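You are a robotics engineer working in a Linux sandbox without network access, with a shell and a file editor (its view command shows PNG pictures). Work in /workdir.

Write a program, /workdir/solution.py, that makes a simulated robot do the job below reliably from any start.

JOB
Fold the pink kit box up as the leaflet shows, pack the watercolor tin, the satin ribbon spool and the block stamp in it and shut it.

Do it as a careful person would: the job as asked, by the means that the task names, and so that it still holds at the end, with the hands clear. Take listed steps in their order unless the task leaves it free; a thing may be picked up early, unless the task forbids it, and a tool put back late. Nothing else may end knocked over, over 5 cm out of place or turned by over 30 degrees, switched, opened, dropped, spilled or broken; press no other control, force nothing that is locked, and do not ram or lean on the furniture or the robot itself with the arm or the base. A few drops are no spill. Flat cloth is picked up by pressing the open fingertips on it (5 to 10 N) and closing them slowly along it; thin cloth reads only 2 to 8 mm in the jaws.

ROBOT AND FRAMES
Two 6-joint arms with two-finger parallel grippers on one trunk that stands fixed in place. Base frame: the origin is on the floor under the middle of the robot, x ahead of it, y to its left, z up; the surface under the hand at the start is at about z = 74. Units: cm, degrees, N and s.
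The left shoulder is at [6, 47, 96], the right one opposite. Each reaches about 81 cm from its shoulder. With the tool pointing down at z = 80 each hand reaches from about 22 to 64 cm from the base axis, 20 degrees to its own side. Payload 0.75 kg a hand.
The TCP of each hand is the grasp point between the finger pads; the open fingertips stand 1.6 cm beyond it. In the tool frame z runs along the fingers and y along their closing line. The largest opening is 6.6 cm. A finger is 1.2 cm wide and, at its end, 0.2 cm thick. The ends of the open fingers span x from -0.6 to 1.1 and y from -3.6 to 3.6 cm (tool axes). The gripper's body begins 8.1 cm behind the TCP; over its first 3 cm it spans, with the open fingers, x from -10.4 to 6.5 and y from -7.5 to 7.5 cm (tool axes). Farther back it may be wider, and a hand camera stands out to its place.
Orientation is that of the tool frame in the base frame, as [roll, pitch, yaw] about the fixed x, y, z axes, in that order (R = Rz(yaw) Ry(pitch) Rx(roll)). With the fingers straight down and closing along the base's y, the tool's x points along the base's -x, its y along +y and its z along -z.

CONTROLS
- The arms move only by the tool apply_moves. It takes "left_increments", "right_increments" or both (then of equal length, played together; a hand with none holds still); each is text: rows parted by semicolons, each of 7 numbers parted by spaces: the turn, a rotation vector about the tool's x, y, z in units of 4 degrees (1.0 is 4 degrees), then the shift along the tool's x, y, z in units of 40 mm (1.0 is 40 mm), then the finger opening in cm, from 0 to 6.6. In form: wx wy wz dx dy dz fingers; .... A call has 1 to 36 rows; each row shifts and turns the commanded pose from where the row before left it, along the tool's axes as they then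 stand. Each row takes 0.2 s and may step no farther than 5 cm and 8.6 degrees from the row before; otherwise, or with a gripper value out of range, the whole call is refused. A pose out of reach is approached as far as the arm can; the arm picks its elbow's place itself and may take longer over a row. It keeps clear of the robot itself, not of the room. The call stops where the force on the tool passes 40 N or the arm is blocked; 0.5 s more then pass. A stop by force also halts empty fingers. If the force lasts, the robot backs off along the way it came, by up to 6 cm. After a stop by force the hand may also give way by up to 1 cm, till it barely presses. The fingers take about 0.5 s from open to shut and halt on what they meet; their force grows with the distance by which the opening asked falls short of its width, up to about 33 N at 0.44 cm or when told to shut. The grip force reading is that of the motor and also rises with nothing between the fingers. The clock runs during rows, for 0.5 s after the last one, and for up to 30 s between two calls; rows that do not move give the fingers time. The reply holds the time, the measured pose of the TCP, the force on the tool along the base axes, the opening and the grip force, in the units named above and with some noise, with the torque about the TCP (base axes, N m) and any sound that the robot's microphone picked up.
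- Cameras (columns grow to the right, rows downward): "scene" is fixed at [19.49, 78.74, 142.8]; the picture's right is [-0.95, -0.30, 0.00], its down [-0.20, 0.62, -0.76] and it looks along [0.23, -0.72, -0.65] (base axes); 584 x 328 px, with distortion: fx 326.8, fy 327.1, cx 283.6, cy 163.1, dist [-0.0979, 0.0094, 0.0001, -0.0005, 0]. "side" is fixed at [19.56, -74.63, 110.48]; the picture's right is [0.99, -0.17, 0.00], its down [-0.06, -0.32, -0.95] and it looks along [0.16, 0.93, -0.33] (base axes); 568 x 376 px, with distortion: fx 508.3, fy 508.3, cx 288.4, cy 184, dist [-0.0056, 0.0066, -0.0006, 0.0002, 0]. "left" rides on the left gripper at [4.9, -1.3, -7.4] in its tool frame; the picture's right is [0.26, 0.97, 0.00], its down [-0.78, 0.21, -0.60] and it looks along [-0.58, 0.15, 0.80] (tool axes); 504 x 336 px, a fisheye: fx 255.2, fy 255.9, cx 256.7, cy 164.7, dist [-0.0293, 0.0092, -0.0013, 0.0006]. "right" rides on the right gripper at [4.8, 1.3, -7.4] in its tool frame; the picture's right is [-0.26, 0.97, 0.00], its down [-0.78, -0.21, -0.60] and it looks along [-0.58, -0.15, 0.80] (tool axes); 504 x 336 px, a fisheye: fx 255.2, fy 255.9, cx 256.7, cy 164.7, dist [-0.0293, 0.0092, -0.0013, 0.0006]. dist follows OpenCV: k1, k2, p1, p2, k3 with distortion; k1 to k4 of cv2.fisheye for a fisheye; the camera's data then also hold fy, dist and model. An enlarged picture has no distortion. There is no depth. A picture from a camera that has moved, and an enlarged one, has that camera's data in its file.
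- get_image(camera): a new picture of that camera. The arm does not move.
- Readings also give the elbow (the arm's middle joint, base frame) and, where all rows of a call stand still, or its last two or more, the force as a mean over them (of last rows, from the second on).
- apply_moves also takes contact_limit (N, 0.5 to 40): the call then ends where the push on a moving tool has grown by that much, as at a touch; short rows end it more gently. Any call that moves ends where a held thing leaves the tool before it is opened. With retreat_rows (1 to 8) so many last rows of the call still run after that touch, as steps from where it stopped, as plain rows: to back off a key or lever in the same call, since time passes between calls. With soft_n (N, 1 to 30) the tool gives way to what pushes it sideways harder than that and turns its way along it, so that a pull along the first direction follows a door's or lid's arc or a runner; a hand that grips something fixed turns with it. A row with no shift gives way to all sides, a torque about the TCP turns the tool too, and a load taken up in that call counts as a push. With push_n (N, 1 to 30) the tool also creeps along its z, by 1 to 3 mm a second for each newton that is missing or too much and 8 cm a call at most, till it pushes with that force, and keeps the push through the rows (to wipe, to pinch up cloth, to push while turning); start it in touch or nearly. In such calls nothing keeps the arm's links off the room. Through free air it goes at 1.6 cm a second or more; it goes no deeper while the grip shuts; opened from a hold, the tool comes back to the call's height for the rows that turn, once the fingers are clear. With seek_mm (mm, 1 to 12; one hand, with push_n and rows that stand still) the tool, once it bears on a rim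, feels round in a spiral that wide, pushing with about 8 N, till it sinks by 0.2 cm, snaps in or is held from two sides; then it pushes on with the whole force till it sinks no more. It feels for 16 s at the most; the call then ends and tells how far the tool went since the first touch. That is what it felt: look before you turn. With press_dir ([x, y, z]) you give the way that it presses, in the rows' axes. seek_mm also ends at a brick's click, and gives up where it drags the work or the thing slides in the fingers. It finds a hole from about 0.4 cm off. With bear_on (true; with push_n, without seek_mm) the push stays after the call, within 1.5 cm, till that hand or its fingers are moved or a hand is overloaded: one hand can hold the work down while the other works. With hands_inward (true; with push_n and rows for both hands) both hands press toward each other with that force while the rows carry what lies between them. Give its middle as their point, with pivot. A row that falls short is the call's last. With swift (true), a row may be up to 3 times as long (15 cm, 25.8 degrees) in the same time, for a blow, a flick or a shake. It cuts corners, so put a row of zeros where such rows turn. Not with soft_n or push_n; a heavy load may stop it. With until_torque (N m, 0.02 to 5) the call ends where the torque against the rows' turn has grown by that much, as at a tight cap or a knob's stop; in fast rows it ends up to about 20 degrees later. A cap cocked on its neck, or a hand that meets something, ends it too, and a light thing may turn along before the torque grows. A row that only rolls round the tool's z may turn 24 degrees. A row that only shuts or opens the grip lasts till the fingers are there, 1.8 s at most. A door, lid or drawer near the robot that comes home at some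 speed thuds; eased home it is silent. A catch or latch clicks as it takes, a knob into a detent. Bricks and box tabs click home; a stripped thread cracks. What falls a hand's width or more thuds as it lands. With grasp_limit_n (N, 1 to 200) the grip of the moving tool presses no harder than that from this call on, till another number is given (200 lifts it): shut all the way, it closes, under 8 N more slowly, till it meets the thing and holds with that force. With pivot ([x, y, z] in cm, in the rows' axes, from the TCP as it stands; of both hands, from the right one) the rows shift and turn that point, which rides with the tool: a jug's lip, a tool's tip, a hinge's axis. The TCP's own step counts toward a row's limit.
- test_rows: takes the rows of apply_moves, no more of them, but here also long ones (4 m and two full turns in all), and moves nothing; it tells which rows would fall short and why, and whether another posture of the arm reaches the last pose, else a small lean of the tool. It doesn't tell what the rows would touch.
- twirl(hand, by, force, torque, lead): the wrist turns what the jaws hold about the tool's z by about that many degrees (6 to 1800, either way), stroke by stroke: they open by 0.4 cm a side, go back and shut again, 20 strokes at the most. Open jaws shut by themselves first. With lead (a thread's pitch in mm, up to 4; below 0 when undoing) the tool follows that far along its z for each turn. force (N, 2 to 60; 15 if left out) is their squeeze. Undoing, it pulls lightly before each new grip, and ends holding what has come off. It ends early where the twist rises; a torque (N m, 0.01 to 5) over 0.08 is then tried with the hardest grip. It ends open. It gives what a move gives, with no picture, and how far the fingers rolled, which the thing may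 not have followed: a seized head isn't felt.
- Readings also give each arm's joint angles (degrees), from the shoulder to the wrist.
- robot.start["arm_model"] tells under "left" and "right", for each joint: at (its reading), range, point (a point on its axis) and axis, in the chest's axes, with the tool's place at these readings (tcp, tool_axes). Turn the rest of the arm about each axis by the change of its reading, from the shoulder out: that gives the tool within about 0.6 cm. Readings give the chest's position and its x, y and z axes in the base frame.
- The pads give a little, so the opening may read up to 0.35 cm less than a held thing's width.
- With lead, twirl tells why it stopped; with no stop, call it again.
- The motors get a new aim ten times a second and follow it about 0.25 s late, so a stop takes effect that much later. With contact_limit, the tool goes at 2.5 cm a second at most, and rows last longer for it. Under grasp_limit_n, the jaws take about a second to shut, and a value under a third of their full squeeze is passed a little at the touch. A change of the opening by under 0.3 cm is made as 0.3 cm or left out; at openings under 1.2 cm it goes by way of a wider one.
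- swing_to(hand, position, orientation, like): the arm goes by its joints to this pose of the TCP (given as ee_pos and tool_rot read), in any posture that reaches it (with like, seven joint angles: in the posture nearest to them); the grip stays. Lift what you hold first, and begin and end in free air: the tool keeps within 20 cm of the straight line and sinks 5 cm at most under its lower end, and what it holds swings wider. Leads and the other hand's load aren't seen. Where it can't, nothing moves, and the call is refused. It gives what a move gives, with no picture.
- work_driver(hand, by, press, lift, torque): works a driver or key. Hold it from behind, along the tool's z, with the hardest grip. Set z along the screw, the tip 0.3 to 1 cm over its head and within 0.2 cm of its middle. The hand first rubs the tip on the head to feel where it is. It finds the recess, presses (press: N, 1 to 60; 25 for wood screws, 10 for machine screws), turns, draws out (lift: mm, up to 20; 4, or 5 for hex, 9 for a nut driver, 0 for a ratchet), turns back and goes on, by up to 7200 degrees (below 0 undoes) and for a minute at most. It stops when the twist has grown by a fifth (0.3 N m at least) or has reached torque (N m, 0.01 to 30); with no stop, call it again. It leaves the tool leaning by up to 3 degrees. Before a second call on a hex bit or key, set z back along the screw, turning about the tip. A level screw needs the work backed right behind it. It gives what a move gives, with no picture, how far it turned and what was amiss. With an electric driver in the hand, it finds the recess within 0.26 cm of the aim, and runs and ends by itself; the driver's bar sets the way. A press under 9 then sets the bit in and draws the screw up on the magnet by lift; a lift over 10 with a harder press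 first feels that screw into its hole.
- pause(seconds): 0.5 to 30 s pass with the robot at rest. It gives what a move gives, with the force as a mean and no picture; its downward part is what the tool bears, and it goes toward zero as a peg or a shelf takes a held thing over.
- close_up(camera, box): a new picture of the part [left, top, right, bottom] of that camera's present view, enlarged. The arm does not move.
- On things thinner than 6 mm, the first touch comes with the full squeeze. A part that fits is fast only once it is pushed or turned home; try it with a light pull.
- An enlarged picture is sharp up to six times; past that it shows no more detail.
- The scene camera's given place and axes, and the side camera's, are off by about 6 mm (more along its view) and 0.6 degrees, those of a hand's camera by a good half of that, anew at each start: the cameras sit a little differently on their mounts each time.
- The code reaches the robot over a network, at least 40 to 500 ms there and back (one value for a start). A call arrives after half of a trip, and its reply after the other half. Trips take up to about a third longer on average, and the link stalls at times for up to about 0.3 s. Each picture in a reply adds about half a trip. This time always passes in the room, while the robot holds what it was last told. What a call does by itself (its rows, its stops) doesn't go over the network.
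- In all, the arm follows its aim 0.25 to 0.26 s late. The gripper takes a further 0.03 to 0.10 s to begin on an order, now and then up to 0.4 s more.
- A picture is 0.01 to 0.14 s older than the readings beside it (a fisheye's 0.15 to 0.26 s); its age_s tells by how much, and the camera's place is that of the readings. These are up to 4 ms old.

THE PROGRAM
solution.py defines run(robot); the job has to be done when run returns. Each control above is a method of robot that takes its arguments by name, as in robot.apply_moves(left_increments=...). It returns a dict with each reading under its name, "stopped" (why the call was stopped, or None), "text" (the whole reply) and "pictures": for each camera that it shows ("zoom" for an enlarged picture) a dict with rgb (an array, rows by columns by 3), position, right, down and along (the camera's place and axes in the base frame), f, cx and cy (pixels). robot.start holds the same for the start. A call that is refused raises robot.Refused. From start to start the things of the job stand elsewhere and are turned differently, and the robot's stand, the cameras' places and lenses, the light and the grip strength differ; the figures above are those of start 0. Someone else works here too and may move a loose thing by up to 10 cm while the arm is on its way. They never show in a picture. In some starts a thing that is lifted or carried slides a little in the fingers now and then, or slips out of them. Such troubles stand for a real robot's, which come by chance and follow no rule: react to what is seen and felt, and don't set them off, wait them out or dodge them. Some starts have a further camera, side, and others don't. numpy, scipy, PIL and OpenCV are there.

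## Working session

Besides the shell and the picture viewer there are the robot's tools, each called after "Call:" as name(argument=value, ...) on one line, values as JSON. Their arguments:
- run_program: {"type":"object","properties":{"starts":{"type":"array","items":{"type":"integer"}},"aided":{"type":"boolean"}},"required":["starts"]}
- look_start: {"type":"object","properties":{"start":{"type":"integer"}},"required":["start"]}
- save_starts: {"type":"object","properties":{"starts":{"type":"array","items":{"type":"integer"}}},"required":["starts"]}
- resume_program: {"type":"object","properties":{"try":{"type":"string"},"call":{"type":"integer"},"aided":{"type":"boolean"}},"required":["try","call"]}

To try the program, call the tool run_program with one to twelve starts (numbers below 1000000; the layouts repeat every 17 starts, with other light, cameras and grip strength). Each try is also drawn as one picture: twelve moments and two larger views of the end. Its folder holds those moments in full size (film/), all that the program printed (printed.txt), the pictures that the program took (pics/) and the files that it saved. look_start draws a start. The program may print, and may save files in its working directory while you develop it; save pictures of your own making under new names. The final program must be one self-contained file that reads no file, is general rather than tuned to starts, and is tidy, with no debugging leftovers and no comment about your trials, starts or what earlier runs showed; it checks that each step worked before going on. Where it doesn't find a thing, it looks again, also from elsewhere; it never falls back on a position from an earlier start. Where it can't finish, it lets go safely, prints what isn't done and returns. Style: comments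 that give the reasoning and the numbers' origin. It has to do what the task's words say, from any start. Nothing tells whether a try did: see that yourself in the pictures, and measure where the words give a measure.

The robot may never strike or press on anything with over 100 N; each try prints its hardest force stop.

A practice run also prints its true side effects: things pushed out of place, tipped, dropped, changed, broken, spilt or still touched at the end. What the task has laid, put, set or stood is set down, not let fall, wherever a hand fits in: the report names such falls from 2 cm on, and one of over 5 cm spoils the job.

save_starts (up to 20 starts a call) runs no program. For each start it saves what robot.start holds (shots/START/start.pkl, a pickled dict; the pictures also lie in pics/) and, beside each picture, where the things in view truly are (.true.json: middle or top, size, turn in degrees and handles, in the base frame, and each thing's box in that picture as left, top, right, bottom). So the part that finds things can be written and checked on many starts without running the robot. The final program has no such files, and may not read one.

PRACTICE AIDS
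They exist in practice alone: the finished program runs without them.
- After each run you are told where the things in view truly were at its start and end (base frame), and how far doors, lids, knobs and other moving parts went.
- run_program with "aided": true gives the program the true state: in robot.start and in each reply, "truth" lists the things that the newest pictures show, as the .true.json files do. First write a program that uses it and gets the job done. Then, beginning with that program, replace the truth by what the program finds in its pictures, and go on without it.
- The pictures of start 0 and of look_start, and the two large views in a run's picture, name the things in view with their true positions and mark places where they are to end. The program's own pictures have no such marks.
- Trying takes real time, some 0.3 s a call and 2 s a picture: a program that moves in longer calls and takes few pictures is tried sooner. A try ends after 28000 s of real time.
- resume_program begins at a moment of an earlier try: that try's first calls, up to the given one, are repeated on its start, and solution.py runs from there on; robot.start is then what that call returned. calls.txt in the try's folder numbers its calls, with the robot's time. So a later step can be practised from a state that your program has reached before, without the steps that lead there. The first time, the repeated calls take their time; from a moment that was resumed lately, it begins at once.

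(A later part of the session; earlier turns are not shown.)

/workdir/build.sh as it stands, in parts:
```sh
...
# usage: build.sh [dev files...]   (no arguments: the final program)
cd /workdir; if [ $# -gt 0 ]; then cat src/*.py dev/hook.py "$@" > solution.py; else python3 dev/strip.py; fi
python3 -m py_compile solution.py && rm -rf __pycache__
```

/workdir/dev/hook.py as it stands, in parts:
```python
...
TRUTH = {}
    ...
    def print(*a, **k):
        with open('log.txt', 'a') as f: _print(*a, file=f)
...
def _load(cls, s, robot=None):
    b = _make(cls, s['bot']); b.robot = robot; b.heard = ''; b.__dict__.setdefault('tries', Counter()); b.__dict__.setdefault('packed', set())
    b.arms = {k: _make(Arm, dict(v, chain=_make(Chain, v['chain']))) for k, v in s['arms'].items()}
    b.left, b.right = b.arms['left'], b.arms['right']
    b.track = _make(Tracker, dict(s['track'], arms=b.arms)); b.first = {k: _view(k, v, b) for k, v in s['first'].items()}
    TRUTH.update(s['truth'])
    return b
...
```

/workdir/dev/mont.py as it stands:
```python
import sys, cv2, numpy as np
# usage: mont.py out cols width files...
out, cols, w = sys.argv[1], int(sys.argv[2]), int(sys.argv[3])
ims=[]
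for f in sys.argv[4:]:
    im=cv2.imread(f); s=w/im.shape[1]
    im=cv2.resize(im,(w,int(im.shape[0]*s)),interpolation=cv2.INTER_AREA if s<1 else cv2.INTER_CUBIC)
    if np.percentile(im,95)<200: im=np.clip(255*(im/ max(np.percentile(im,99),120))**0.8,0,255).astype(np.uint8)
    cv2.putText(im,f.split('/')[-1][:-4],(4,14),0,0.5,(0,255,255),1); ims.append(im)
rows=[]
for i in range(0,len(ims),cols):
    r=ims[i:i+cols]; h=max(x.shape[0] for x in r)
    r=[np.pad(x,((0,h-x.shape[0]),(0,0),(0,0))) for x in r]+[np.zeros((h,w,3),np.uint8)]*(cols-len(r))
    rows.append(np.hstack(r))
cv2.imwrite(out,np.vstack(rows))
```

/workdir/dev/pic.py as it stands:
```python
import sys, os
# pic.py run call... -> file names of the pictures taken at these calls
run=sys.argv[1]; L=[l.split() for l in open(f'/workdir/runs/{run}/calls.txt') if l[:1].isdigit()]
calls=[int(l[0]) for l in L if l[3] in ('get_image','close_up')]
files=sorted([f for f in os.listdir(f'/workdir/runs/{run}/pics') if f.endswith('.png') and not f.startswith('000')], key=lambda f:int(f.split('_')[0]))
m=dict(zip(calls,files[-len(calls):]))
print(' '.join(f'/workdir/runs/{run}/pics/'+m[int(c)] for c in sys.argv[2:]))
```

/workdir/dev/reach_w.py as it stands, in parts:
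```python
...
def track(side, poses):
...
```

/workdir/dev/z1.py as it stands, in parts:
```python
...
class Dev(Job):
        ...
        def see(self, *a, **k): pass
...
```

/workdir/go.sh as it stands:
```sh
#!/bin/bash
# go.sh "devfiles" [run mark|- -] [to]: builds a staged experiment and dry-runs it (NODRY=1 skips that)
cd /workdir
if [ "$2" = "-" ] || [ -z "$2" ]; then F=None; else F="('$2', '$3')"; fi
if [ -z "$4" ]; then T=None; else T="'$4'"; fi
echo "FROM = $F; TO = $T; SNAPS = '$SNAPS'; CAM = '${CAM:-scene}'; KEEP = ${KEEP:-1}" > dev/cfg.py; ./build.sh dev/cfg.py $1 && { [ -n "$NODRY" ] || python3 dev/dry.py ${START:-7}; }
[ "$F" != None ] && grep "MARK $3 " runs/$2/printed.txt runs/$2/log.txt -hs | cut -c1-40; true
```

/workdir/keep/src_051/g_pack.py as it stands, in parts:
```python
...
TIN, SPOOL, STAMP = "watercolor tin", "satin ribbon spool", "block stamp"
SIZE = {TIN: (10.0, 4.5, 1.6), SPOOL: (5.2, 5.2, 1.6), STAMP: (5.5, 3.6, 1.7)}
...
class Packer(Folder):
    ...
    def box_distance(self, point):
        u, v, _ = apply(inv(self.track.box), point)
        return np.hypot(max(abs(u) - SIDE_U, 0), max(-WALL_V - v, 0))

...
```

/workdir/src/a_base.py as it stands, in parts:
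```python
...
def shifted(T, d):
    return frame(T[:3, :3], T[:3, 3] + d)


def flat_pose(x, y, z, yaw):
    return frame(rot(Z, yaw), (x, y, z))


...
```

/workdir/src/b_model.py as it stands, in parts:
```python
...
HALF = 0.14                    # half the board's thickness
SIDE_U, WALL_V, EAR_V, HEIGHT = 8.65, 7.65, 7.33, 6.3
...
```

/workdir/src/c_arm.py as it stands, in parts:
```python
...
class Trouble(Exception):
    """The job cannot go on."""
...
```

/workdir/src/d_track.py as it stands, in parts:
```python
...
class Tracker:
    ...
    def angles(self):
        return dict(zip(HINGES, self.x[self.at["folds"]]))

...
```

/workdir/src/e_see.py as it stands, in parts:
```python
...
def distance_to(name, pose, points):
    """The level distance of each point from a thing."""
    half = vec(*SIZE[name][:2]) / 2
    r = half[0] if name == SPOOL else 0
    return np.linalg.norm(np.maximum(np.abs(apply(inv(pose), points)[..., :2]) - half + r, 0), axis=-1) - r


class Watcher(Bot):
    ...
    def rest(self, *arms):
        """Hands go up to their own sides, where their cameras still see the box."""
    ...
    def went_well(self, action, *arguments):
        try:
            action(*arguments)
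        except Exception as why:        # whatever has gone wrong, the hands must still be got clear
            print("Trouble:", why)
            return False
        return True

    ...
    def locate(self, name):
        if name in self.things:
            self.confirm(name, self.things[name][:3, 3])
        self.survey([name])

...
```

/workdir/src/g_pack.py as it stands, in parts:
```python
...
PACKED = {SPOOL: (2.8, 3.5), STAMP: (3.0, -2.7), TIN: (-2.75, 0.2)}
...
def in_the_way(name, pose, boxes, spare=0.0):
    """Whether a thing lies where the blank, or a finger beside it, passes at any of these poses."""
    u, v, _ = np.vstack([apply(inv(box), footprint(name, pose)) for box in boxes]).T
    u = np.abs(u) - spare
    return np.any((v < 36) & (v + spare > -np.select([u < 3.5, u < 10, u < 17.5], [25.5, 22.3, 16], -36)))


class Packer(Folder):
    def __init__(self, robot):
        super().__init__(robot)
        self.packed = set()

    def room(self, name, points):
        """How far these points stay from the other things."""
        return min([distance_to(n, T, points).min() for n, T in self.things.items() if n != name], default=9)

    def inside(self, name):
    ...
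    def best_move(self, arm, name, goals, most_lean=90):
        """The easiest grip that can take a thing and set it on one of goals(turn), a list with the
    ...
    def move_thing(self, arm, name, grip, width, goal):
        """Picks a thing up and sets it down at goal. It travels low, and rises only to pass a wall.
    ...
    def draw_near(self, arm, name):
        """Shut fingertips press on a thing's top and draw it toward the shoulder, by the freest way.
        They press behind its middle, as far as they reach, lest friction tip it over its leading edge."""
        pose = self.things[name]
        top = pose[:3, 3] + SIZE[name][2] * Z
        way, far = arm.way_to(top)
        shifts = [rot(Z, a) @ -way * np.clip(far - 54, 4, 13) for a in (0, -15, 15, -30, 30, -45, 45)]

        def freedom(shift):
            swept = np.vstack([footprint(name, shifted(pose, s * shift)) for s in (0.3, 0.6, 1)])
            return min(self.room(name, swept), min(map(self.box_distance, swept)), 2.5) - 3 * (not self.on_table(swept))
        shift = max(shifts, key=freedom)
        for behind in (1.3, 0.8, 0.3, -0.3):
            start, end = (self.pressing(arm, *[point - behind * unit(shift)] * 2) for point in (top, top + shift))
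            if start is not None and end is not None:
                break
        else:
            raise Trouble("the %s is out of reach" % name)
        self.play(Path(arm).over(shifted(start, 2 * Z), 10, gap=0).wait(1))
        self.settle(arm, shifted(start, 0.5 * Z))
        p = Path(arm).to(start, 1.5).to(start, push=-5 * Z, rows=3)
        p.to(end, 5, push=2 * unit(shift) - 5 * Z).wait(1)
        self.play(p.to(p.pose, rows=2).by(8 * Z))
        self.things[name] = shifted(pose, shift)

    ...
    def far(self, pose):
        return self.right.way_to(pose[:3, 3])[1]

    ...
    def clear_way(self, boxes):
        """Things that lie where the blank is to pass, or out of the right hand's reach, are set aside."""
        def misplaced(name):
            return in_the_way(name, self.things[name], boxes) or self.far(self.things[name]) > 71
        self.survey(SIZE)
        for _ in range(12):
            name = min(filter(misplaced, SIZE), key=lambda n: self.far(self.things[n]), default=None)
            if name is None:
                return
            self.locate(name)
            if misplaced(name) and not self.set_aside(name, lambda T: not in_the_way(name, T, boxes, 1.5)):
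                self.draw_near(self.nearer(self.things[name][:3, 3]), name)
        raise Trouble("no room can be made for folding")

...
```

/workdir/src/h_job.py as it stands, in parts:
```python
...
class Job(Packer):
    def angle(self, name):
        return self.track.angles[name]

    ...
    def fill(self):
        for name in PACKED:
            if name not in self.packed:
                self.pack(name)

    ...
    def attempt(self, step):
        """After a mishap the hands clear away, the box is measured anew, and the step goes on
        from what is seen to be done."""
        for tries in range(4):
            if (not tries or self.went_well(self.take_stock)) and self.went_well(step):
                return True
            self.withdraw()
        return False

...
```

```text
truly, at the start (base frame, cm): pink kit box middle [44.8, 33.3, 74.1], turned 11.0 degrees; watercolor tin middle [46.3, 6.8, 74.8], turned -20.0 degrees; pink kit box inside top [44.8, 33.4, 74.3], turned 11.0 degrees; satin ribbon spool middle [40.3, -7.1, 74.8], turned 91.0 degrees; block stamp middle [64.2, 12.3, 74.8], turned -129.0 degrees; pink kit box back wall middle [42.8, 43.9, 74.1], turned to -0.0 degrees (shut 90.0, open 0.0); pink kit box left back ear middle [31.4, 41.2, 74.1], turned to 0.0 degrees (shut 90.0, open 0.0); pink kit box left side middle [33.2, 31.1, 74.1], turned to -0.0 degrees (shut 90.0, open 0.0); pink kit box left front ear middle [35.2, 21.0, 74.1], turned to -0.0 degrees (shut 90.0, open 0.0); pink kit box lid middle [40.9, 54.0, 74.1], turned to 0.0 degrees (shut 90.0, open 0.0); pink kit box right back ear middle [54.5, 45.5, 74.1], turned to 0.0 degrees (shut 90.0, open 0.0); pink kit box left lid wing middle [30.5, 52.4, 74.1], turned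 to 0.0 degrees (shut 90.0, open 0.0); pink kit box inner wall middle [48.1, 15.8, 74.1], turned to -0.0 degrees (shut 90.0, open 0.0); pink kit box right side middle [56.5, 35.5, 74.1], turned to -0.0 degrees (shut 90.0, open 0.0); pink kit box front wall middle [46.9, 22.6, 74.1], turned to -0.0 degrees (shut 90.0, open 0.0); pink kit box wall top middle [47.5, 19.2, 74.1], turned to -0.0 degrees (shut 90.0, open 0.0)
truly, at the end (base frame, cm): pink kit box middle [38.8, -3.7, 74.1], turned 1.0 degrees; watercolor tin middle [35.9, -3.6, 75.1], turned -90.0 degrees; pink kit box inside top [38.8, -3.5, 74.3], turned 1.0 degrees; satin ribbon spool middle [41.4, 0.0, 75.1], turned 131.0 degrees; block stamp middle [41.7, -6.3, 75.1], turned -89.0 degrees; pink kit box wall top middle [38.8, -11.0, 80.5], turned to 85.6 degrees (shut 90.0, open 0.0); pink kit box left front ear middle [33.2, -11.1, 77.3], turned to 89.6 degrees (shut 90.0, open 0.0); pink kit box front wall middle [38.8, -11.4, 77.3], turned to 89.6 degrees (shut 90.0, open 0.0); pink kit box inner wall middle [38.8, -10.7, 77.4], turned to 93.7 degrees (shut 90.0, open 0.0); pink kit box lid flap middle [38.8, -10.2, 77.7], turned to 87.6 degrees (shut 90.0, open 0.0); pink kit box right front ear middle [44.5, -11.0, 77.2], turned to 89.6 degrees (shut 90.0, open 0.0); pink kit box lid middle [38.7, -3.0, 80.4], turned to 92.2 degrees (shut 90.0, open 0.0); pink kit box left lid wing middle [30.8, -3.4, 78.0], turned to 95.6 degrees (shut 90.0, open 0.0); pink kit box left side middle [30.1, -3.8, 77.3], turned to 90.5 degrees (shut 90.0, open 0.0); pink kit box right lid wing middle [46.7, -3.2, 78.0], turned to 97.0 degrees (shut 90.0, open 0.0); pink kit box right side middle [47.3, -3.6, 77.3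], turned to 91.2 degrees (shut 90.0, open 0.0)
truly, parts that move: pink kit box back wall turns from 90 (shut) to 0 (open) degrees: -0 at the start, -1.9 to 90.4 on the way, 88 at the end; pink kit box left back ear turns from 90 (shut) to 0 (open) degrees: 0 at the start, -74 to 153.1 on the way, 89.5 at the end; pink kit box left side turns from 90 (shut) to 0 (open) degrees: -0 at the start, -0 to 159.9 on the way, 90.5 at the end; pink kit box left front ear turns from 90 (shut) to 0 (open) degrees: -0 at the start, -74.1 to 152.7 on the way, 89.6 at the end; pink kit box lid turns from 90 (shut) to 0 (open) degrees: 0 at the start, -1.7 to 92.2 on the way, 92.2 at the end; pink kit box right back ear turns from 90 (shut) to 0 (open) degrees: 0 at the start, -77.1 to 153.6 on the way, 89.5 at the end; pink kit box left lid wing turns from 90 (shut) to 0 (open) degrees: 0 at the start, 0 to 162.3 on the way, 95.6 at the end; pink kit box inner wall turns from 90 (shut) to 0 (open) degrees: -0 at the start, -0 to 109.8 on the way, 93.7 at the end
The box is packed and shut.

start 252: the program ran to its end; ended at 1131 s after 459 calls; force stops 0; side effects: none; picture: runs/098_start252/film.png
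truly, at the start (base frame, cm): pink kit box middle [45.7, 19.5, 74.1], turned 28.0 degrees; watercolor tin middle [50.4, -6.1, 74.8], turned 8.0 degrees; pink kit box inside top [45.6, 19.7, 74.3], turned 28.0 degrees; satin ribbon spool middle [57.2, -21.7, 74.8], turned 5.0 degrees; block stamp middle [42.4, -22.1, 74.8], turned -166.0 degrees; pink kit box left front ear middle [40.2, 4.9, 74.1], turned to -0.0 degrees (shut 90.0, open 0.0); pink kit box left side middle [35.3, 13.9, 74.1], turned to -0.0 degrees (shut 90.0, open 0.0); pink kit box left back ear middle [30.4, 22.9, 74.1], turned to 0.0 degrees (shut 90.0, open 0.0); pink kit box back wall middle [40.5, 29.0, 74.1], turned to -0.0 degrees (shut 90.0, open 0.0); pink kit box left lid wing middle [26.1, 33.4, 74.1], turned to 0.0 degrees (shut 90.0, open 0.0); pink kit box inner wall middle [54.1, 3.9, 74.1], turned to -0.0 degrees (shut 90.0, open 0.0); pink kit box wall top middle [52.5, 6.9, 74.1], turned to -0.0 degrees (shut 90.0, open 0.0); pink kit box front wall middle [50.8, 10.0, 74.1], turned to -0.0 degrees (shut 90.0, open 0.0); pink kit box lid middle [35.6, 38.1, 74.1], turned to -0.0 degrees (shut 90.0, open 0.0); pink kit box right side middle [56.1, 25.1, 74.1], turned to -0.0 degrees (shut 90.0, open 0.0); pink kit box right back ear middle [51.2, 34.2, 74.1], turned to 0.0 degrees (shut 90.0, open 0.0)
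truly, at the end (base frame, cm): pink kit box middle [39.4, -3.8, 74.1], turned 1.0 degrees; watercolor tin middle [36.7, -3.5, 75.1], turned 90.0 degrees; pink kit box inside top [39.4, -3.7, 74.3], turned 1.0 degrees; satin ribbon spool middle [42.2, 0.0, 75.1], turned 74.0 degrees; block stamp middle [42.7, -6.4, 75.1], turned -90.0 degrees; pink kit box wall top middle [39.5, -11.2, 80.5], turned to 87.1 degrees (shut 90.0, open 0.0); pink kit box left front ear middle [33.9, -11.2, 77.2], turned to 89.6 degrees (shut 90.0, open 0.0); pink kit box front wall middle [39.5, -11.5, 77.3], turned to 89.6 degrees (shut 90.0, open 0.0); pink kit box inner wall middle [39.5, -10.8, 77.4], turned to 92.2 degrees (shut 90.0, open 0.0); pink kit box lid flap middle [39.5, -10.4, 77.6], turned to 87.4 degrees (shut 90.0, open 0.0); pink kit box right front ear middle [45.2, -11.1, 77.2], turned to 89.6 degrees (shut 90.0, open 0.0); pink kit box lid middle [39.4, -3.1, 80.4], turned to 92.5 degrees (shut 90.0, open 0.0); pink kit box left lid wing middle [31.5, -3.5, 78.0], turned to 97.6 degrees (shut 90.0, open 0.0); pink kit box left side middle [30.8, -3.9, 77.3], turned to 91.1 degrees (shut 90.0, open 0.0); pink kit box right lid wing middle [47.3, -3.4, 78.0], turned to 97.5 degrees (shut 90.0, open 0.0); pink kit box right side middle [48.0, -3.7, 77.3], turned to 91.0 degrees (shut 90.0, open 0.0)
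truly, parts that move: pink kit box left front ear turns from 90 (shut) to 0 (open) degrees: -0 at the start, -74.4 to 152.6 on the way, 89.6 at the end; pink kit box left side turns from 90 (shut) to 0 (open) degrees: -0 at the start, -0 to 160 on the way, 91.1 at the end; pink kit box left back ear turns from 90 (shut) to 0 (open) degrees: 0 at the start, -74.4 to 152.7 on the way, 89.5 at the end; pink kit box back wall turns from 90 (shut) to 0 (open) degrees: -0 at the start, -1.9 to 90.4 on the way, 88 at the end; pink kit box left lid wing turns from 90 (shut) to 0 (open) degrees: 0 at the start, 0 to 165 on the way, 97.6 at the end; pink kit box inner wall turns from 90 (shut) to 0 (open) degrees: -0 at the start, -0 to 109.4 on the way, 92.2 at the end; pink kit box wall top turns from 90 (shut) to 0 (open) degrees: -0 at the start, -0.1 to 97.1 on the way, 87.1 at the end; pink kit box front wall turns from 90 (shut) to 0 (open) degrees: -0 at the start, -0.1 to 90.4 on the way, 89.6 at the end
The box is packed and shut.

start 253: the program ran to its end; ended at 956 s after 458 calls; force stops 0; side effects: none; picture: runs/098_start253/film.png
truly, at the start (base frame, cm): pink kit box middle [46.7, 5.1, 74.1], turned -16.0 degrees; watercolor tin middle [39.4, -32.2, 74.8], turned -132.0 degrees; pink kit box inside top [46.7, 5.3, 74.3], turned -16.0 degrees; satin ribbon spool middle [33.2, -20.2, 74.8], turned 98.0 degrees; block stamp middle [57.3, -24.4, 74.8], turned 31.0 degrees; pink kit box inner wall middle [41.7, -11.9, 74.1], turned to -0.0 degrees (shut 90.0, open 0.0); pink kit box wall top middle [42.6, -8.6, 74.1], turned to -0.0 degrees (shut 90.0, open 0.0); pink kit box left side middle [35.3, 8.4, 74.1], turned to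 -0.0 degrees (shut 90.0, open 0.0); pink kit box left front ear middle [32.5, -1.4, 74.1], turned to -0.0 degrees (shut 90.0, open 0.0); pink kit box front wall middle [43.6, -5.3, 74.1], turned to -0.0 degrees (shut 90.0, open 0.0); pink kit box right front ear middle [55.1, -8.0, 74.1], turned to -0.0 degrees (shut 90.0, open 0.0); pink kit box left back ear middle [38.2, 18.3, 74.1], turned to 0.0 degrees (shut 90.0, open 0.0); pink kit box back wall middle [49.7, 15.5, 74.1], turned to -0.0 degrees (shut 90.0, open 0.0); pink kit box left lid wing middle [42.5, 28.7, 74.1], turned to 0.0 degrees (shut 90.0, open 0.0); pink kit box right side middle [58.0, 1.8, 74.1], turned to -0.0 degrees (shut 90.0, open 0.0); pink kit box lid middle [52.6, 25.4, 74.1], turned to 0.0 degrees (shut 90.0, open 0.0)
truly, at the end (base frame, cm): pink kit box middle [39.2, -3.5, 74.1], turned 0.0 degrees; watercolor tin middle [36.6, -3.5, 75.1], turned -90.0 degrees; pink kit box inside top [39.2, -3.3, 74.3], turned 0.0 degrees; satin ribbon spool middle [42.1, 0.4, 75.1], turned 169.0 degrees; block stamp middle [42.4, -6.0, 75.1], turned 90.0 degrees; pink kit box wall top middle [39.3, -10.8, 80.5], turned to 82.3 degrees (shut 90.0, open 0.0); pink kit box left front ear middle [33.6, -10.9, 77.2], turned to 89.6 degrees (shut 90.0, open 0.0); pink kit box front wall middle [39.3, -11.2, 77.3], turned to 89.6 degrees (shut 90.0, open 0.0); pink kit box inner wall middle [39.3, -10.5, 77.4], turned to 96.9 degrees (shut 90.0, open 0.0); pink kit box lid flap middle [39.3, -10.0, 77.4], turned to 86.5 degrees (shut 90.0, open 0.0); pink kit box right front ear middle [45.0, -10.8, 77.3], turned to 89.6 degrees (shut 90.0, open 0.0); pink kit box lid middle [39.2, -2.8, 80.3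], turned to 93.5 degrees (shut 90.0, open 0.0); pink kit box left lid wing middle [31.3, -3.1, 77.9], turned to 96.4 degrees (shut 90.0, open 0.0); pink kit box left side middle [30.6, -3.6, 77.3], turned to 91.0 degrees (shut 90.0, open 0.0); pink kit box right lid wing middle [47.1, -3.0, 77.9], turned to 97.9 degrees (shut 90.0, open 0.0); pink kit box right side middle [47.9, -3.4, 77.3], turned to 90.1 degrees (shut 90.0, open 0.0)
truly, parts that move: pink kit box inner wall turns from 90 (shut) to 0 (open) degrees: -0 at the start, -0 to 111 on the way, 96.9 at the end; pink kit box wall top turns from 90 (shut) to 0 (open) degrees: -0 at the start, -0.1 to 96.9 on the way, 82.3 at the end; pink kit box left side turns from 90 (shut) to 0 (open) degrees: -0 at the start, -0 to 159.5 on the way, 91 at the end; pink kit box left front ear turns from 90 (shut) to 0 (open) degrees: -0 at the start, -73 to 151.6 on the way, 89.6 at the end; pink kit box front wall turns from 90 (shut) to 0 (open) degrees: -0 at the start, -0.1 to 90.4 on the way, 89.6 at the end; pink kit box right front ear turns from 90 (shut) to 0 (open) degrees: -0 at the start, -76.8 to 151.7 on the way, 89.6 at the end; pink kit box left back ear turns from 90 (shut) to 0 (open) degrees: 0 at the start, -72.9 to 152.9 on the way, 89.5 at the end; pink kit box back wall turns from 90 (shut) to 0 (open) degrees: -0 at the start, -1.9 to 90.4 on the way, 88.1 at the end
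The box is packed and shut.

start 254: the program ran to its end; ended at 1064 s after 444 calls; force stops 0; side effects: none; picture: runs/098_start254/film.png
truly, at the start (base frame, cm): pink kit box middle [42.6, 11.2, 74.1], turned 21.0 degrees; watercolor tin middle [67.1, -13.6, 74.8], turned -52.0 degrees; pink kit box inside top [42.5, 11.4, 74.3], turned 21.0 degrees; satin ribbon spool middle [62.8, -27.3, 74.8], turned -5.0 degrees; block stamp middle [51.7, -21.3, 74.8], turned 140.0 degrees; pink kit box left front ear middle [35.3, -2.6, 74.1], turned to -0.0 degrees (shut 90.0, open 0.0); pink kit box inner wall middle [49.0, -5.4, 74.1], turned to -0.0 degrees (shut 90.0, open 0.0); pink kit box wall top middle [47.7, -2.1, 74.1], turned to -0.0 degrees (shut 90.0, open 0.0); pink kit box front wall middle [46.5, 1.1, 74.1], turned to -0.0 degrees (shut 90.0, open 0.0); pink kit box left back ear middle [27.9, 16.6, 74.1], turned to 0.0 degrees (shut 90.0, open 0.0); pink kit box left side middle [31.6, 7.0, 74.1], turned to -0.0 degrees (shut 90.0, open 0.0); pink kit box back wall middle [38.7, 21.3, 74.1], turned to -0.0 degrees (shut 90.0, open 0.0); pink kit box left lid wing middle [25.0, 27.5, 74.1], turned to 0.0 degrees (shut 90.0, open 0.0); pink kit box right front ear middle [57.3, 5.9, 74.1], turned to -0.0 degrees (shut 90.0, open 0.0); pink kit box lid middle [35.0, 30.9, 74.1], turned to -0.0 degrees (shut 90.0, open 0.0); pink kit box right back ear middle [49.9, 25.0, 74.1], turned to 0.0 degrees (shut 90.0, open 0.0)
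truly, at the end (base frame, cm): pink kit box middle [39.3, -3.8, 74.1], turned 2.0 degrees; watercolor tin middle [36.4, -3.6, 75.1], turned 91.0 degrees; satin ribbon spool middle [42.0, -0.2, 75.1], turned 60.0 degrees; block stamp middle [42.2, -6.5, 75.1], turned -88.0 degrees; pink kit box wall top middle [39.5, -11.1, 80.5], turned to 84.7 degrees (shut 90.0, open 0.0); pink kit box front wall middle [39.5, -11.5, 77.3], turned to 89.6 degrees (shut 90.0, open 0.0); pink kit box inner wall middle [39.5, -10.8, 77.4], turned to 94.6 degrees (shut 90.0, open 0.0); pink kit box lid flap middle [39.4, -10.3, 77.7], turned to 87.7 degrees (shut 90.0, open 0.0); pink kit box lid middle [39.2, -3.1, 80.4], turned to 92.2 degrees (shut 90.0, open 0.0); pink kit box left lid wing middle [31.3, -3.6, 78.0], turned to 95.4 degrees (shut 90.0, open 0.0); pink kit box left side middle [30.6, -4.0, 77.3], turned to 90.4 degrees (shut 90.0, open 0.0); pink kit box right lid wing middle [47.2, -3.2, 78.1], turned to 96.3 degrees (shut 90.0, open 0.0); pink kit box right side middle [47.9, -3.6, 77.3], turned to 90.9 degrees (shut 90.0, open 0.0); pink kit box back wall middle [39.0, 4.0, 77.3], turned to 88.0 degrees (shut 90.0, open 0.0); pink kit box right back ear middle [44.7, 3.7, 77.3], turned to 89.5 degrees (shut 90.0, open 0.0); box leaflet middle [76.3, 26.6, 87.3], turned -86.0 degrees
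truly, parts that move: pink kit box left front ear turns from 90 (shut) to 0 (open) degrees: -0 at the start, -74.1 to 154.6 on the way, 89.6 at the end; pink kit box inner wall turns from 90 (shut) to 0 (open) degrees: -0 at the start, -0 to 109.2 on the way, 94.6 at the end; pink kit box wall top turns from 90 (shut) to 0 (open) degrees: -0 at the start, -0 to 96.8 on the way, 84.7 at the end; pink kit box front wall turns from 90 (shut) to 0 (open) degrees: -0 at the start, -0.1 to 90.4 on the way, 89.6 at the end; pink kit box left back ear turns from 90 (shut) to 0 (open) degrees: 0 at the start, -74.1 to 153.9 on the way, 89.5 at the end; pink kit box left side turns from 90 (shut) to 0 (open) degrees: -0 at the start, -0 to 159.9 on the way, 90.4 at the end; pink kit box back wall turns from 90 (shut) to 0 (open) degrees: -0 at the start, -1.8 to 90.4 on the way, 88 at the end; pink kit box left lid wing turns from 90 (shut) to 0 (open) degrees: 0 at the start, 0 to 162 on the way, 95.4 at the end
The box is packed and shut.
```

```bash
cd /workdir && cmp solution.py keep/final_b.py && echo same; ls runs/098_start240/film; awk '{print $1,$2,$4}' runs/098_start240/calls.txt | sed -n 72,112p | tr '\n' ';'
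```

```text
same
00_0s.png
01_16s.png
02_30s.png
03_45s.png
04_75s.png
05_90s.png
06_113s.png
07_131s.png
08_159s.png
09_190s.png
10_217s.png
11_253s.png
72 148.0 apply_moves;73 149.9 apply_moves;74 153.0 apply_moves;75 155.3 apply_moves;76 155.6 get_image;77 159.4 apply_moves;78 163.1 apply_moves;79 163.4 get_image;80 168.9 apply_moves;81 169.2 get_image;82 172.6 apply_moves;83 172.9 get_image;84 175.1 apply_moves;85 175.4 get_image;86 178.3 apply_moves;87 180.9 apply_moves;88 183.6 apply_moves;89 185.8 apply_moves;90 189.7 apply_moves;91 190.1 close_up;92 190.6 close_up;93 191.1 get_image;94 191.7 get_image;95 196.1 apply_moves;96 196.4 get_image;97 199.2 apply_moves;98 201.9 apply_moves;99 204.6 apply_moves;100 206.7 apply_moves;101 210.6 apply_moves;102 211.0 close_up;103 211.5 close_up;104 212.0 get_image;105 212.5 get_image;106 216.9 apply_moves;107 217.2 get_image;108 220.1 apply_moves;109 222.8 apply_moves;110 225.4 apply_moves;111 227.5 apply_moves;112 231.5 apply_moves;
```

View /workdir/runs/098_start240/film.png

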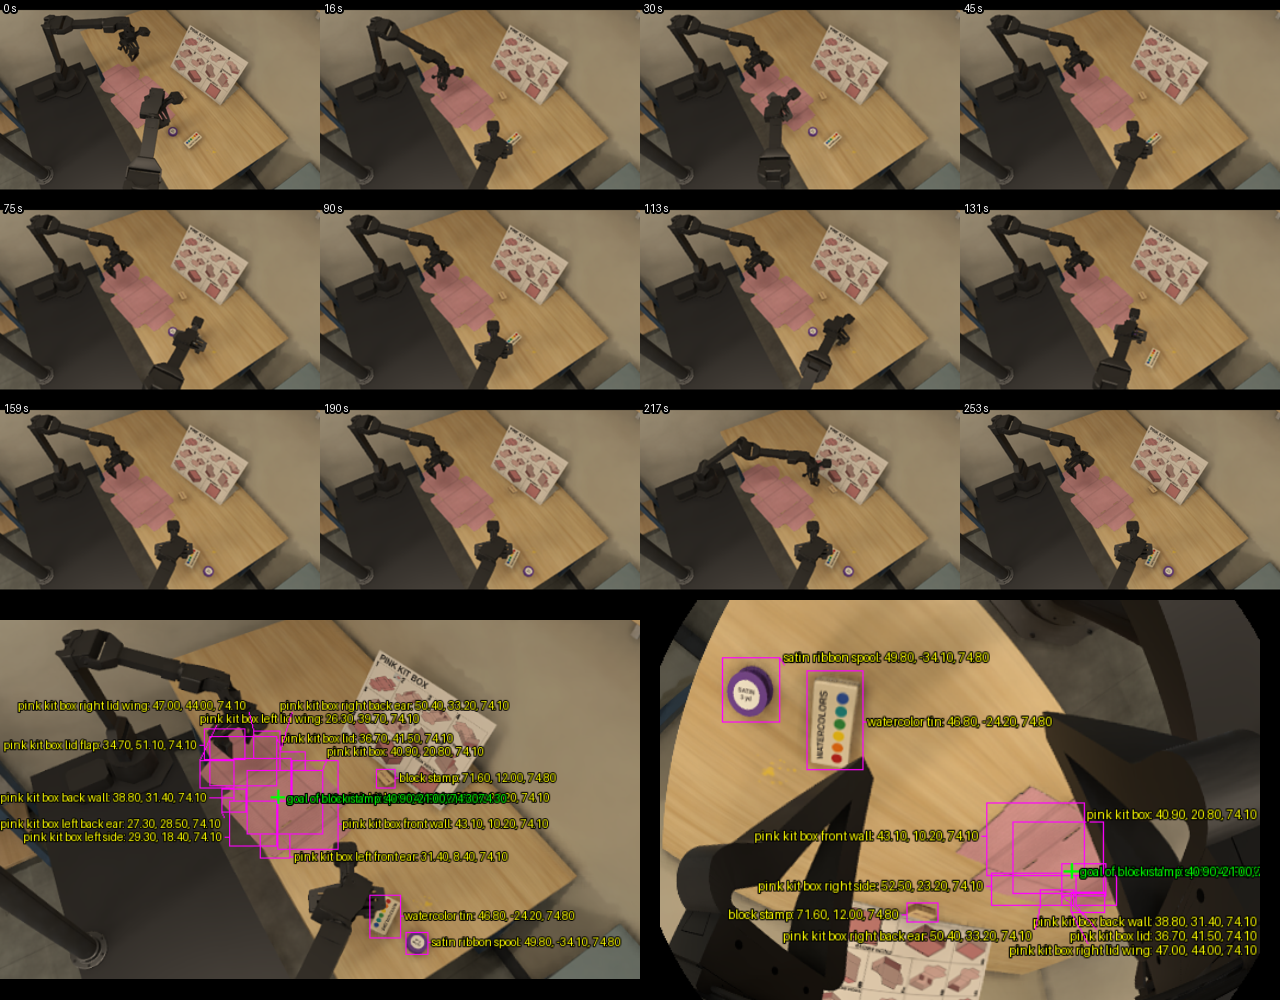

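```bash
cd /workdir && python3 - <<'E'
import cv2,numpy as np
ims=[]
for s in (238,239,241,244,247,249,250,251,252,253,254):
    im=cv2.imread(f'runs/098_start{s}/film/'+sorted(__import__('os').listdir(f'runs/098_start{s}/film'))[-1]); h,w=im.shape[:2]
    im=cv2.resize(im[int(.15*h):int(.95*h),int(.28*w):int(.82*w)],(260,216)); cv2.putText(im,str(s),(3,14),0,0.5,(0,255,255)); ims.append(im)
ims.append(0*ims[0]); cv2.imwrite('/tmp/m.png',np.vstack([np.hstack(ims[i:i+4]) for i in (0,4,8)]))
E
python3 - <<'E'
L=[l.split() for l in open('/workdir/runs/098_start241/calls.txt') if l[:1].isdigit()]
s=''.join({'apply_moves':'m','get_image':'g','close_up':'z'}.get(l[3],'?') for l in L)
import re
for m in re.finditer('zzg*gggg?m|zzggm(?=mmmm)',s): pass
print([(m.start()+1,m.group(),L[m.start()][1]) for m in re.finditer('zzg{3,}',s)])
print(open('/workdir/runs/098_start241/calls.txt').read()[:300])
E
```

```text
[(383, 'zzggg', '786.7'), (390, 'zzggg', '796.2')]
1 5.0 s apply_moves
2 5.1 s close_up
3 5.2 s close_up
4 5.4 s get_image
5 5.5 s get_image
6 7.8 s apply_moves
7 7.9 s close_up
8 8.0 s close_up
9 8.1 s get_image
10 11.1 s apply_moves
11 11.2 s close_up
12 11.3 s close_up
13 11.4 s get_image
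14 14.7 s apply_moves
15 14.7 s close_up
16 14.8 s close_u
```

View /tmp/m.png

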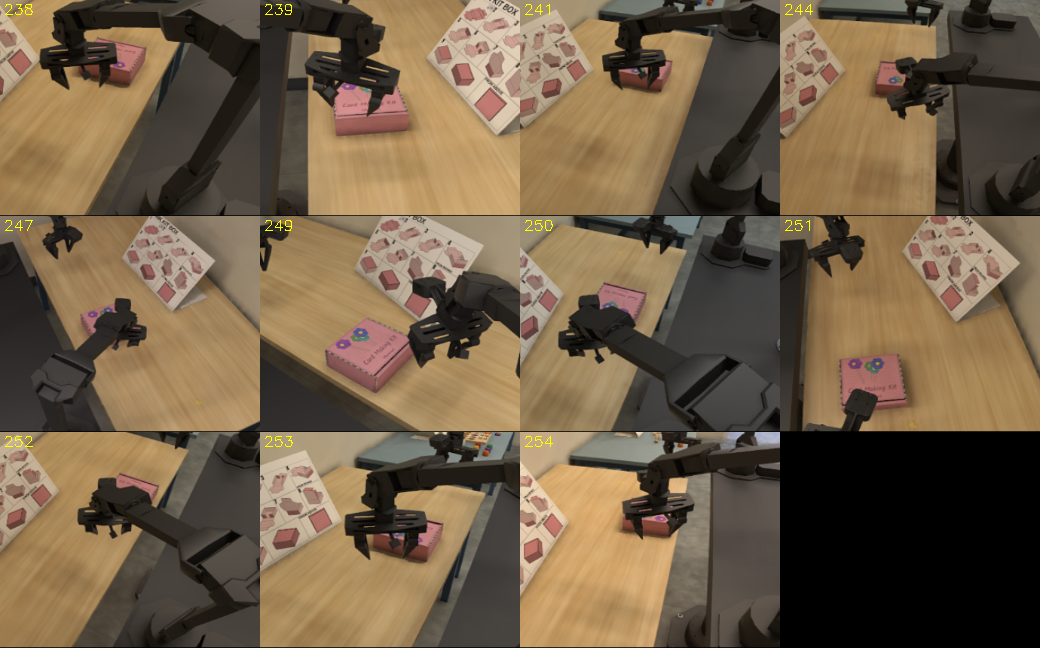

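```bash
cd /workdir && sed -n 376,412p runs/098_start241/calls.txt | awk '{printf "%s %s %s; ",$1,$2,substr($4,1,3)}'; python3 dev/mont.py /tmp/m.png 3 400 $(python3 dev/pic.py 098_start241 383 384 385 390 391 392)
```

```text
376 763.6 app; 377 765.4 app; 378 767.6 app; 379 769.8 app; 380 775.7 app; 381 781.3 app; 382 786.6 app; 383 786.7 clo; 384 786.8 clo; 385 786.9 get; 386 787.2 get; 387 787.3 get; 388 792.5 app; 389 796.1 app; 390 796.2 clo; 391 796.3 clo; 392 796.4 get; 393 796.8 get; 394 796.9 get; 395 799.9 app; 396 802.3 app; 397 804.7 app; 398 807.5 app; 399 811.3 app; 400 811.4 clo; 401 811.5 clo; 402 811.6 get; 403 811.8 get; 404 837.7 app; 405 837.7 clo; 406 837.8 clo; 407 838.0 get; 408 840.5 app; 409 842.6 app; 410 845.3 app; 411 845.3 clo; 412 845.5 clo; 
```

View /tmp/m.png

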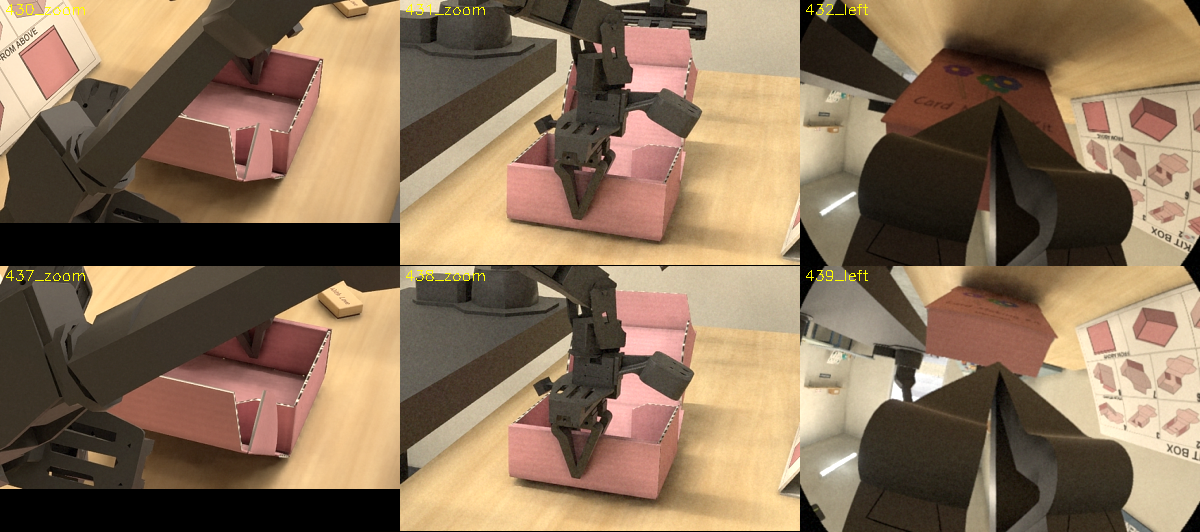

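```bash
cd /workdir && python3 - <<'E'
p='src/g_pack.py'; s=open(p).read()
s=s.replace('''        """How far these points stay from the other things."""
        return min([distance_to(n, T, points).min() for n, T in self.things.items() if n != name], default=9)
''','''        """How far these points stay from the other things, and from the tray once it stands.
        At the height of its walls the fingers are 2 cm thicker than at their ends."""
        walls = [self.box_distance(p) - 2 for p in points] if self.track.angles["front"] > 45 else []
        return min([distance_to(n, T, points).min() for n, T in self.things.items() if n != name] + walls, default=9)
''')
s=s.replace('''        self.packed = set()
''','''        self.packed, self.beyond_reach = set(), set()
''')
s=s.replace('''        else:
            raise Trouble("the %s is out of reach" % name)
''','''        else:
            self.beyond_reach.add(name)
            raise Trouble("the %s is out of reach" % name)
''')
s=s.replace('''        """Things that lie where the blank is to pass, or out of the right hand's reach, are set aside."""
        def misplaced(name):
            return in_the_way(name, self.things[name], boxes) or self.far(self.things[name]) > 71
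''','''        """Things that lie where the blank is to pass, or out of the right hand's reach, are set aside.
        One that neither hand reaches does not hold up the rest of the work."""
        def misplaced(name):
            pose = self.things[name]
            return in_the_way(name, pose, boxes) or (self.far(pose) > 71 and name not in self.beyond_reach)
''')
open(p,'w').write(s)
p='src/h_job.py'; s=open(p).read()
s=s.replace('''        for name in PACKED:
            if name not in self.packed:
''','''        for name in sorted(PACKED, key=lambda name: name in self.beyond_reach):
            if name not in self.packed:
''')
s=s.replace("for tries in range(4):","for tries in range(6):")
open(p,'w').write(s)
p='dev/hook.py'; s=open(p).read()
s=s.replace("b.__dict__.setdefault('packed', set())","b.__dict__.setdefault('packed', set()); b.__dict__.setdefault('beyond_reach', set())")
open(p,'w').write(s)
E
cat > dev/z4.py <<'E'
# forced paths by start number
START = int(_os.getcwd().split('start')[-1]) if 'start' in _os.getcwd() else int(_os.environ.get('FAKE', -1))
FORCE = {257: (46, False), 268: (46, True), 274: (40, True), 255: (30, True), 259: (20, True), 266: (30, True)}   # stamp: least lean, skew
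IN_PACK = (255, 259, 266); NEAR_WALL = {260: TIN, 263: STAMP, 265: SPOOL}; SWING = (256, 262); NOSIDE = (256, 258, 266)
_grips = grips; ON = [False]
def grips(name):
    for g in _grips(name):
        if not (ON[0] and name == STAMP) or (g[0] >= FORCE[START][0] and (g[1] % 90 > 0) == FORCE[START][1]): yield g
_Dev = Dev
class Dev(_Dev):
    def __init__(self, robot):
        if START in NOSIDE: robot.start['pictures'].pop('side', None)
        super().__init__(robot)
    def set_aside(self, name, fits):
        ON[0] = name == STAMP and START in FORCE and not self.tries['forced'] and (START not in IN_PACK or self.angle('front') > 45)
        if ON[0]:
            self.tries['forced'] = 1; r = super().set_aside(name, fits); ON[0] = False; print('   FORCED', r, TRUTH.get(STAMP))
            if r: return r
        return super().set_aside(name, fits)
    def check_grip(self, arm, width):
        if ON[0]: print('   jaws', arm.opening, width)
        super().check_grip(arm, width)
    def fill(self):
        if START in IN_PACK and not self.tries['forced']:
            self.locate(STAMP); self.set_aside(STAMP, lambda T: self.box_distance(T[:3, 3]) > 9)
        if START in NEAR_WALL and not self.tries['near']:
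            self.tries['near'] = 1; name = NEAR_WALL[START]; self.locate(name)
            goal = self.track.box @ flat_pose(2, -WALL_V - 2.2 - SIZE[name][1] / 2, -HALF, 0)
            room, self.room = self.room, lambda *a: 9
            move = self.best_move(self.right, name, lambda turn: [goal @ flat_pose(0, 0, 0, a) for a in (0, 180)], most_lean=8); del self.room
            if move: self.move_thing(self.right, name, *move[:2], shifted(move[2], -1.5 * Y))
        super().fill()
    def back_ears(self):
        if START in SWING and not self.tries['swing']:
            self.tries['swing'] = 1; self.rest(self.left, self.right)
            for arm in (self.left, self.right): self.went_well(self.swing_home, arm); print('   swung', arm.side, arm.read[:3, 3], arm.q)
            self.rest(self.left, self.right); self.see(self.left, self.right)
        super().back_ears()
E
for F in 257:2 268:13 274:2 255:0 259:4 266:11 260:5 263:8 265:10; do echo -n "$F "; V=1 FAKE=${F%:*} START=${F#*:} ./go.sh "dev/z1.py dev/z4.py" 2>&1 | grep -E "move|draw|FORCED|dry|Error|XX" | cut -c1-62 | tr '\n' '|' | sed 's/  */ /g' | cut -c1-520; echo; done
```

```text
257:2  move right r tin [ 52.5 -16.2] lean 0 -> [ 47. -24.] 30 ([5| move right spool [45.8 -6.5] lean 0 -> [ 35. -28.] -90 ([45| !! move_thing:2333/move_thing:1787 table 1.6 left row 2/4 q | !! move_thing:2333/move_thing:1789 table 1.6 left row 0/7 q | !! move_thing:2333/move_thing:1804 table 1.5 left row 3/5 q | !! move_thing:2333/move_thing:1813 table 1.5 left row 0/10 q| move left stamp [63.5 11. ] lean 46 -> [41. -4.] 60 ([63.5,| FORCED True {'name': 'block stamp', 'centre': [63.5, 11.0, | move right stamp [41. -4.] 

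268:13  move right spool [40.3 -7.1] lean 0 -> [ 47. -24.] 60 ([40.| move left r tin [46.3 6.8] lean 0 -> [35. 0.] -60 ([46.3,| move right r tin [35. 0.] lean 0 -> [ 44. -34.] 0 ([46.3, | FORCED False {'name': 'block stamp', 'centre': [64.2, 12.4,| move left stamp [64.2 12.4] lean 30 -> [38. -2.] 30 ([64.2,| move right stamp [38. -2.] lean 0 -> [ 38. -26.] 30 ([64.2,| move right spool [ 47. -24.] lean 8 -> [42.3 -0. ] -50 ([40| move right stamp [ 38. -26.] lean 0 -> [42.5 -6.2] 90 ([64.| move right r tin [ 44. -34.] lean 

274:2  move right r tin [ 52.5 -16.2] lean 0 -> [ 47. -24.] 30 ([5| move right spool [45.8 -6.5] lean 0 -> [ 35. -28.] -90 ([45| !! move_thing:2333/move_thing:1787 table 1.6 left row 2/4 q | !! move_thing:2333/move_thing:1789 table 1.6 left row 0/7 q | !! move_thing:2333/move_thing:1803 step -67.0 left row 10/15| !! move_thing:2333/move_thing:1804 table 1.5 left row 3/5 q | !! move_thing:2333/move_thing:1813 table 1.5 left row 0/10 q| move left stamp [63.5 11. ] lean 46 -> [41. -6.] -60 ([63.5| FORCED True {'name': 'bloc

255:0  move right r tin [ 30.4 -16. ] lean 0 -> [ 41. -28.] 30 ([3| move right spool [50.9 -9.7] lean 8 -> [ 50. -34.] 30 ([50.| move right stamp [ 52.4 -24.3] lean 30 -> [ 50. -20.] 30 ([| FORCED True {'name': 'block stamp', 'centre': [52.4, -24.3,| move right spool [ 50. -34.] lean 8 -> [42.3 0. ] -70 ([50| move right stamp [ 50. -20.] lean 0 -> [42.5 -6.2] -90 ([52| move right r tin [ 41. -28.] lean 0 -> [36.75 -3.3 ] -90 ([|dry ok: 195 moves, 751 s|

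259:4  move right spool [ 40.8 -12.3] lean 0 -> [ 47. -24.] 30 ([4| move right stamp [ 59. -21.4] lean 20 -> [ 47. -32.] 0 ([5| FORCED True {'name': 'block stamp', 'centre': [59.0, -21.4,| move right spool [ 47. -24.] lean 8 -> [42.3 -0. ] 90 ([40.| move right stamp [ 47. -32.] lean 0 -> [42.5 -6.2] 90 ([59.| move right r tin [ 35.5 -28.4] lean 0 -> [36.75 -3.3 ] 90 (|dry ok: 186 moves, 729 s|

266:11  move right r tin [ 38.5 -15.5] lean 0 -> [ 44. -26.] 30 ([3| move right stamp [ 53.9 -21.3] lean 30 -> [ 53. -20.] 30 ([| FORCED True {'name': 'block stamp', 'centre': [53.9, -21.3,| draw right spool [ 64. -24.2] -> [ 56.25 -27.25] ([64.0, -| move right spool [ 56.25 -27.25] lean 8 -> [42.3 -0. ] 10 (| move right stamp [ 53. -20.] lean 0 -> [42.5 -6.2] -90 ([53| move right r tin [ 44. -26.] lean 0 -> [36.75 -3.3 ] -90 ([|dry ok: 190 moves, 746 s|

260:5  move right r tin [ 38.4 -21.9] lean 0 -> [ 44. -26.] 30 ([3| move right spool [ 53.6 -11. ] lean 8 -> [ 50. -34.] -60 ([| move right r tin [ 44. -26.] lean 0 -> [ 41.5 -17.1] 0 ([38| move right spool [ 50. -34.] lean 8 -> [42.3 -0. ] 10 ([53.| move right stamp [ 56. -22.8] lean 0 -> [42.5 -6.2] -90 ([| draw right r tin [ 41.5 -17.1] -> [ 39.21 -20.38] ([38.4, -| move right r tin [ 39.21 -20.38] lean 0 -> [36.75 -3.3 ] -9|dry ok: 198 moves, 757 s|

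263:8  move right stamp [ 41.5 -21.3] lean 0 -> [ 47. -24.] 30 ([4| move right stamp [ 47. -24.] lean 0 -> [ 41.5 -16.65] 0 ([| move right spool [ 58.5 -19.9] lean 8 -> [42.3 0. ] -50 ([| move right stamp [ 41.5 -16.65] lean 0 -> [ 44. -24.] -60 | move right stamp [ 44. -24.] lean 0 -> [42.5 -6.2] -90 ([41| move right r tin [ 56.1 -33.9] lean 0 -> [36.75 -3.3 ] -90 |dry ok: 194 moves, 747 s|

265:10  move right stamp [ 38.1 -21.1] lean 0 -> [ 41. -26.] 30 ([3| move right spool [ 57.9 -10.7] lean 20 -> [ 47. -34.] 60 ([| move right spool [ 47. -34.] lean 0 -> [ 41.5 -17.45] 0 ([| move right spool [ 41.5 -17.45] lean 8 -> [42.3 -0. ] 30 (| move right stamp [ 41. -26.] lean 0 -> [42.5 -6.2] 90 ([38.| move right r tin [ 53.8 -24.9] lean 0 -> [36.75 -3.3 ] 90 (|dry ok: 194 moves, 747 s|
```

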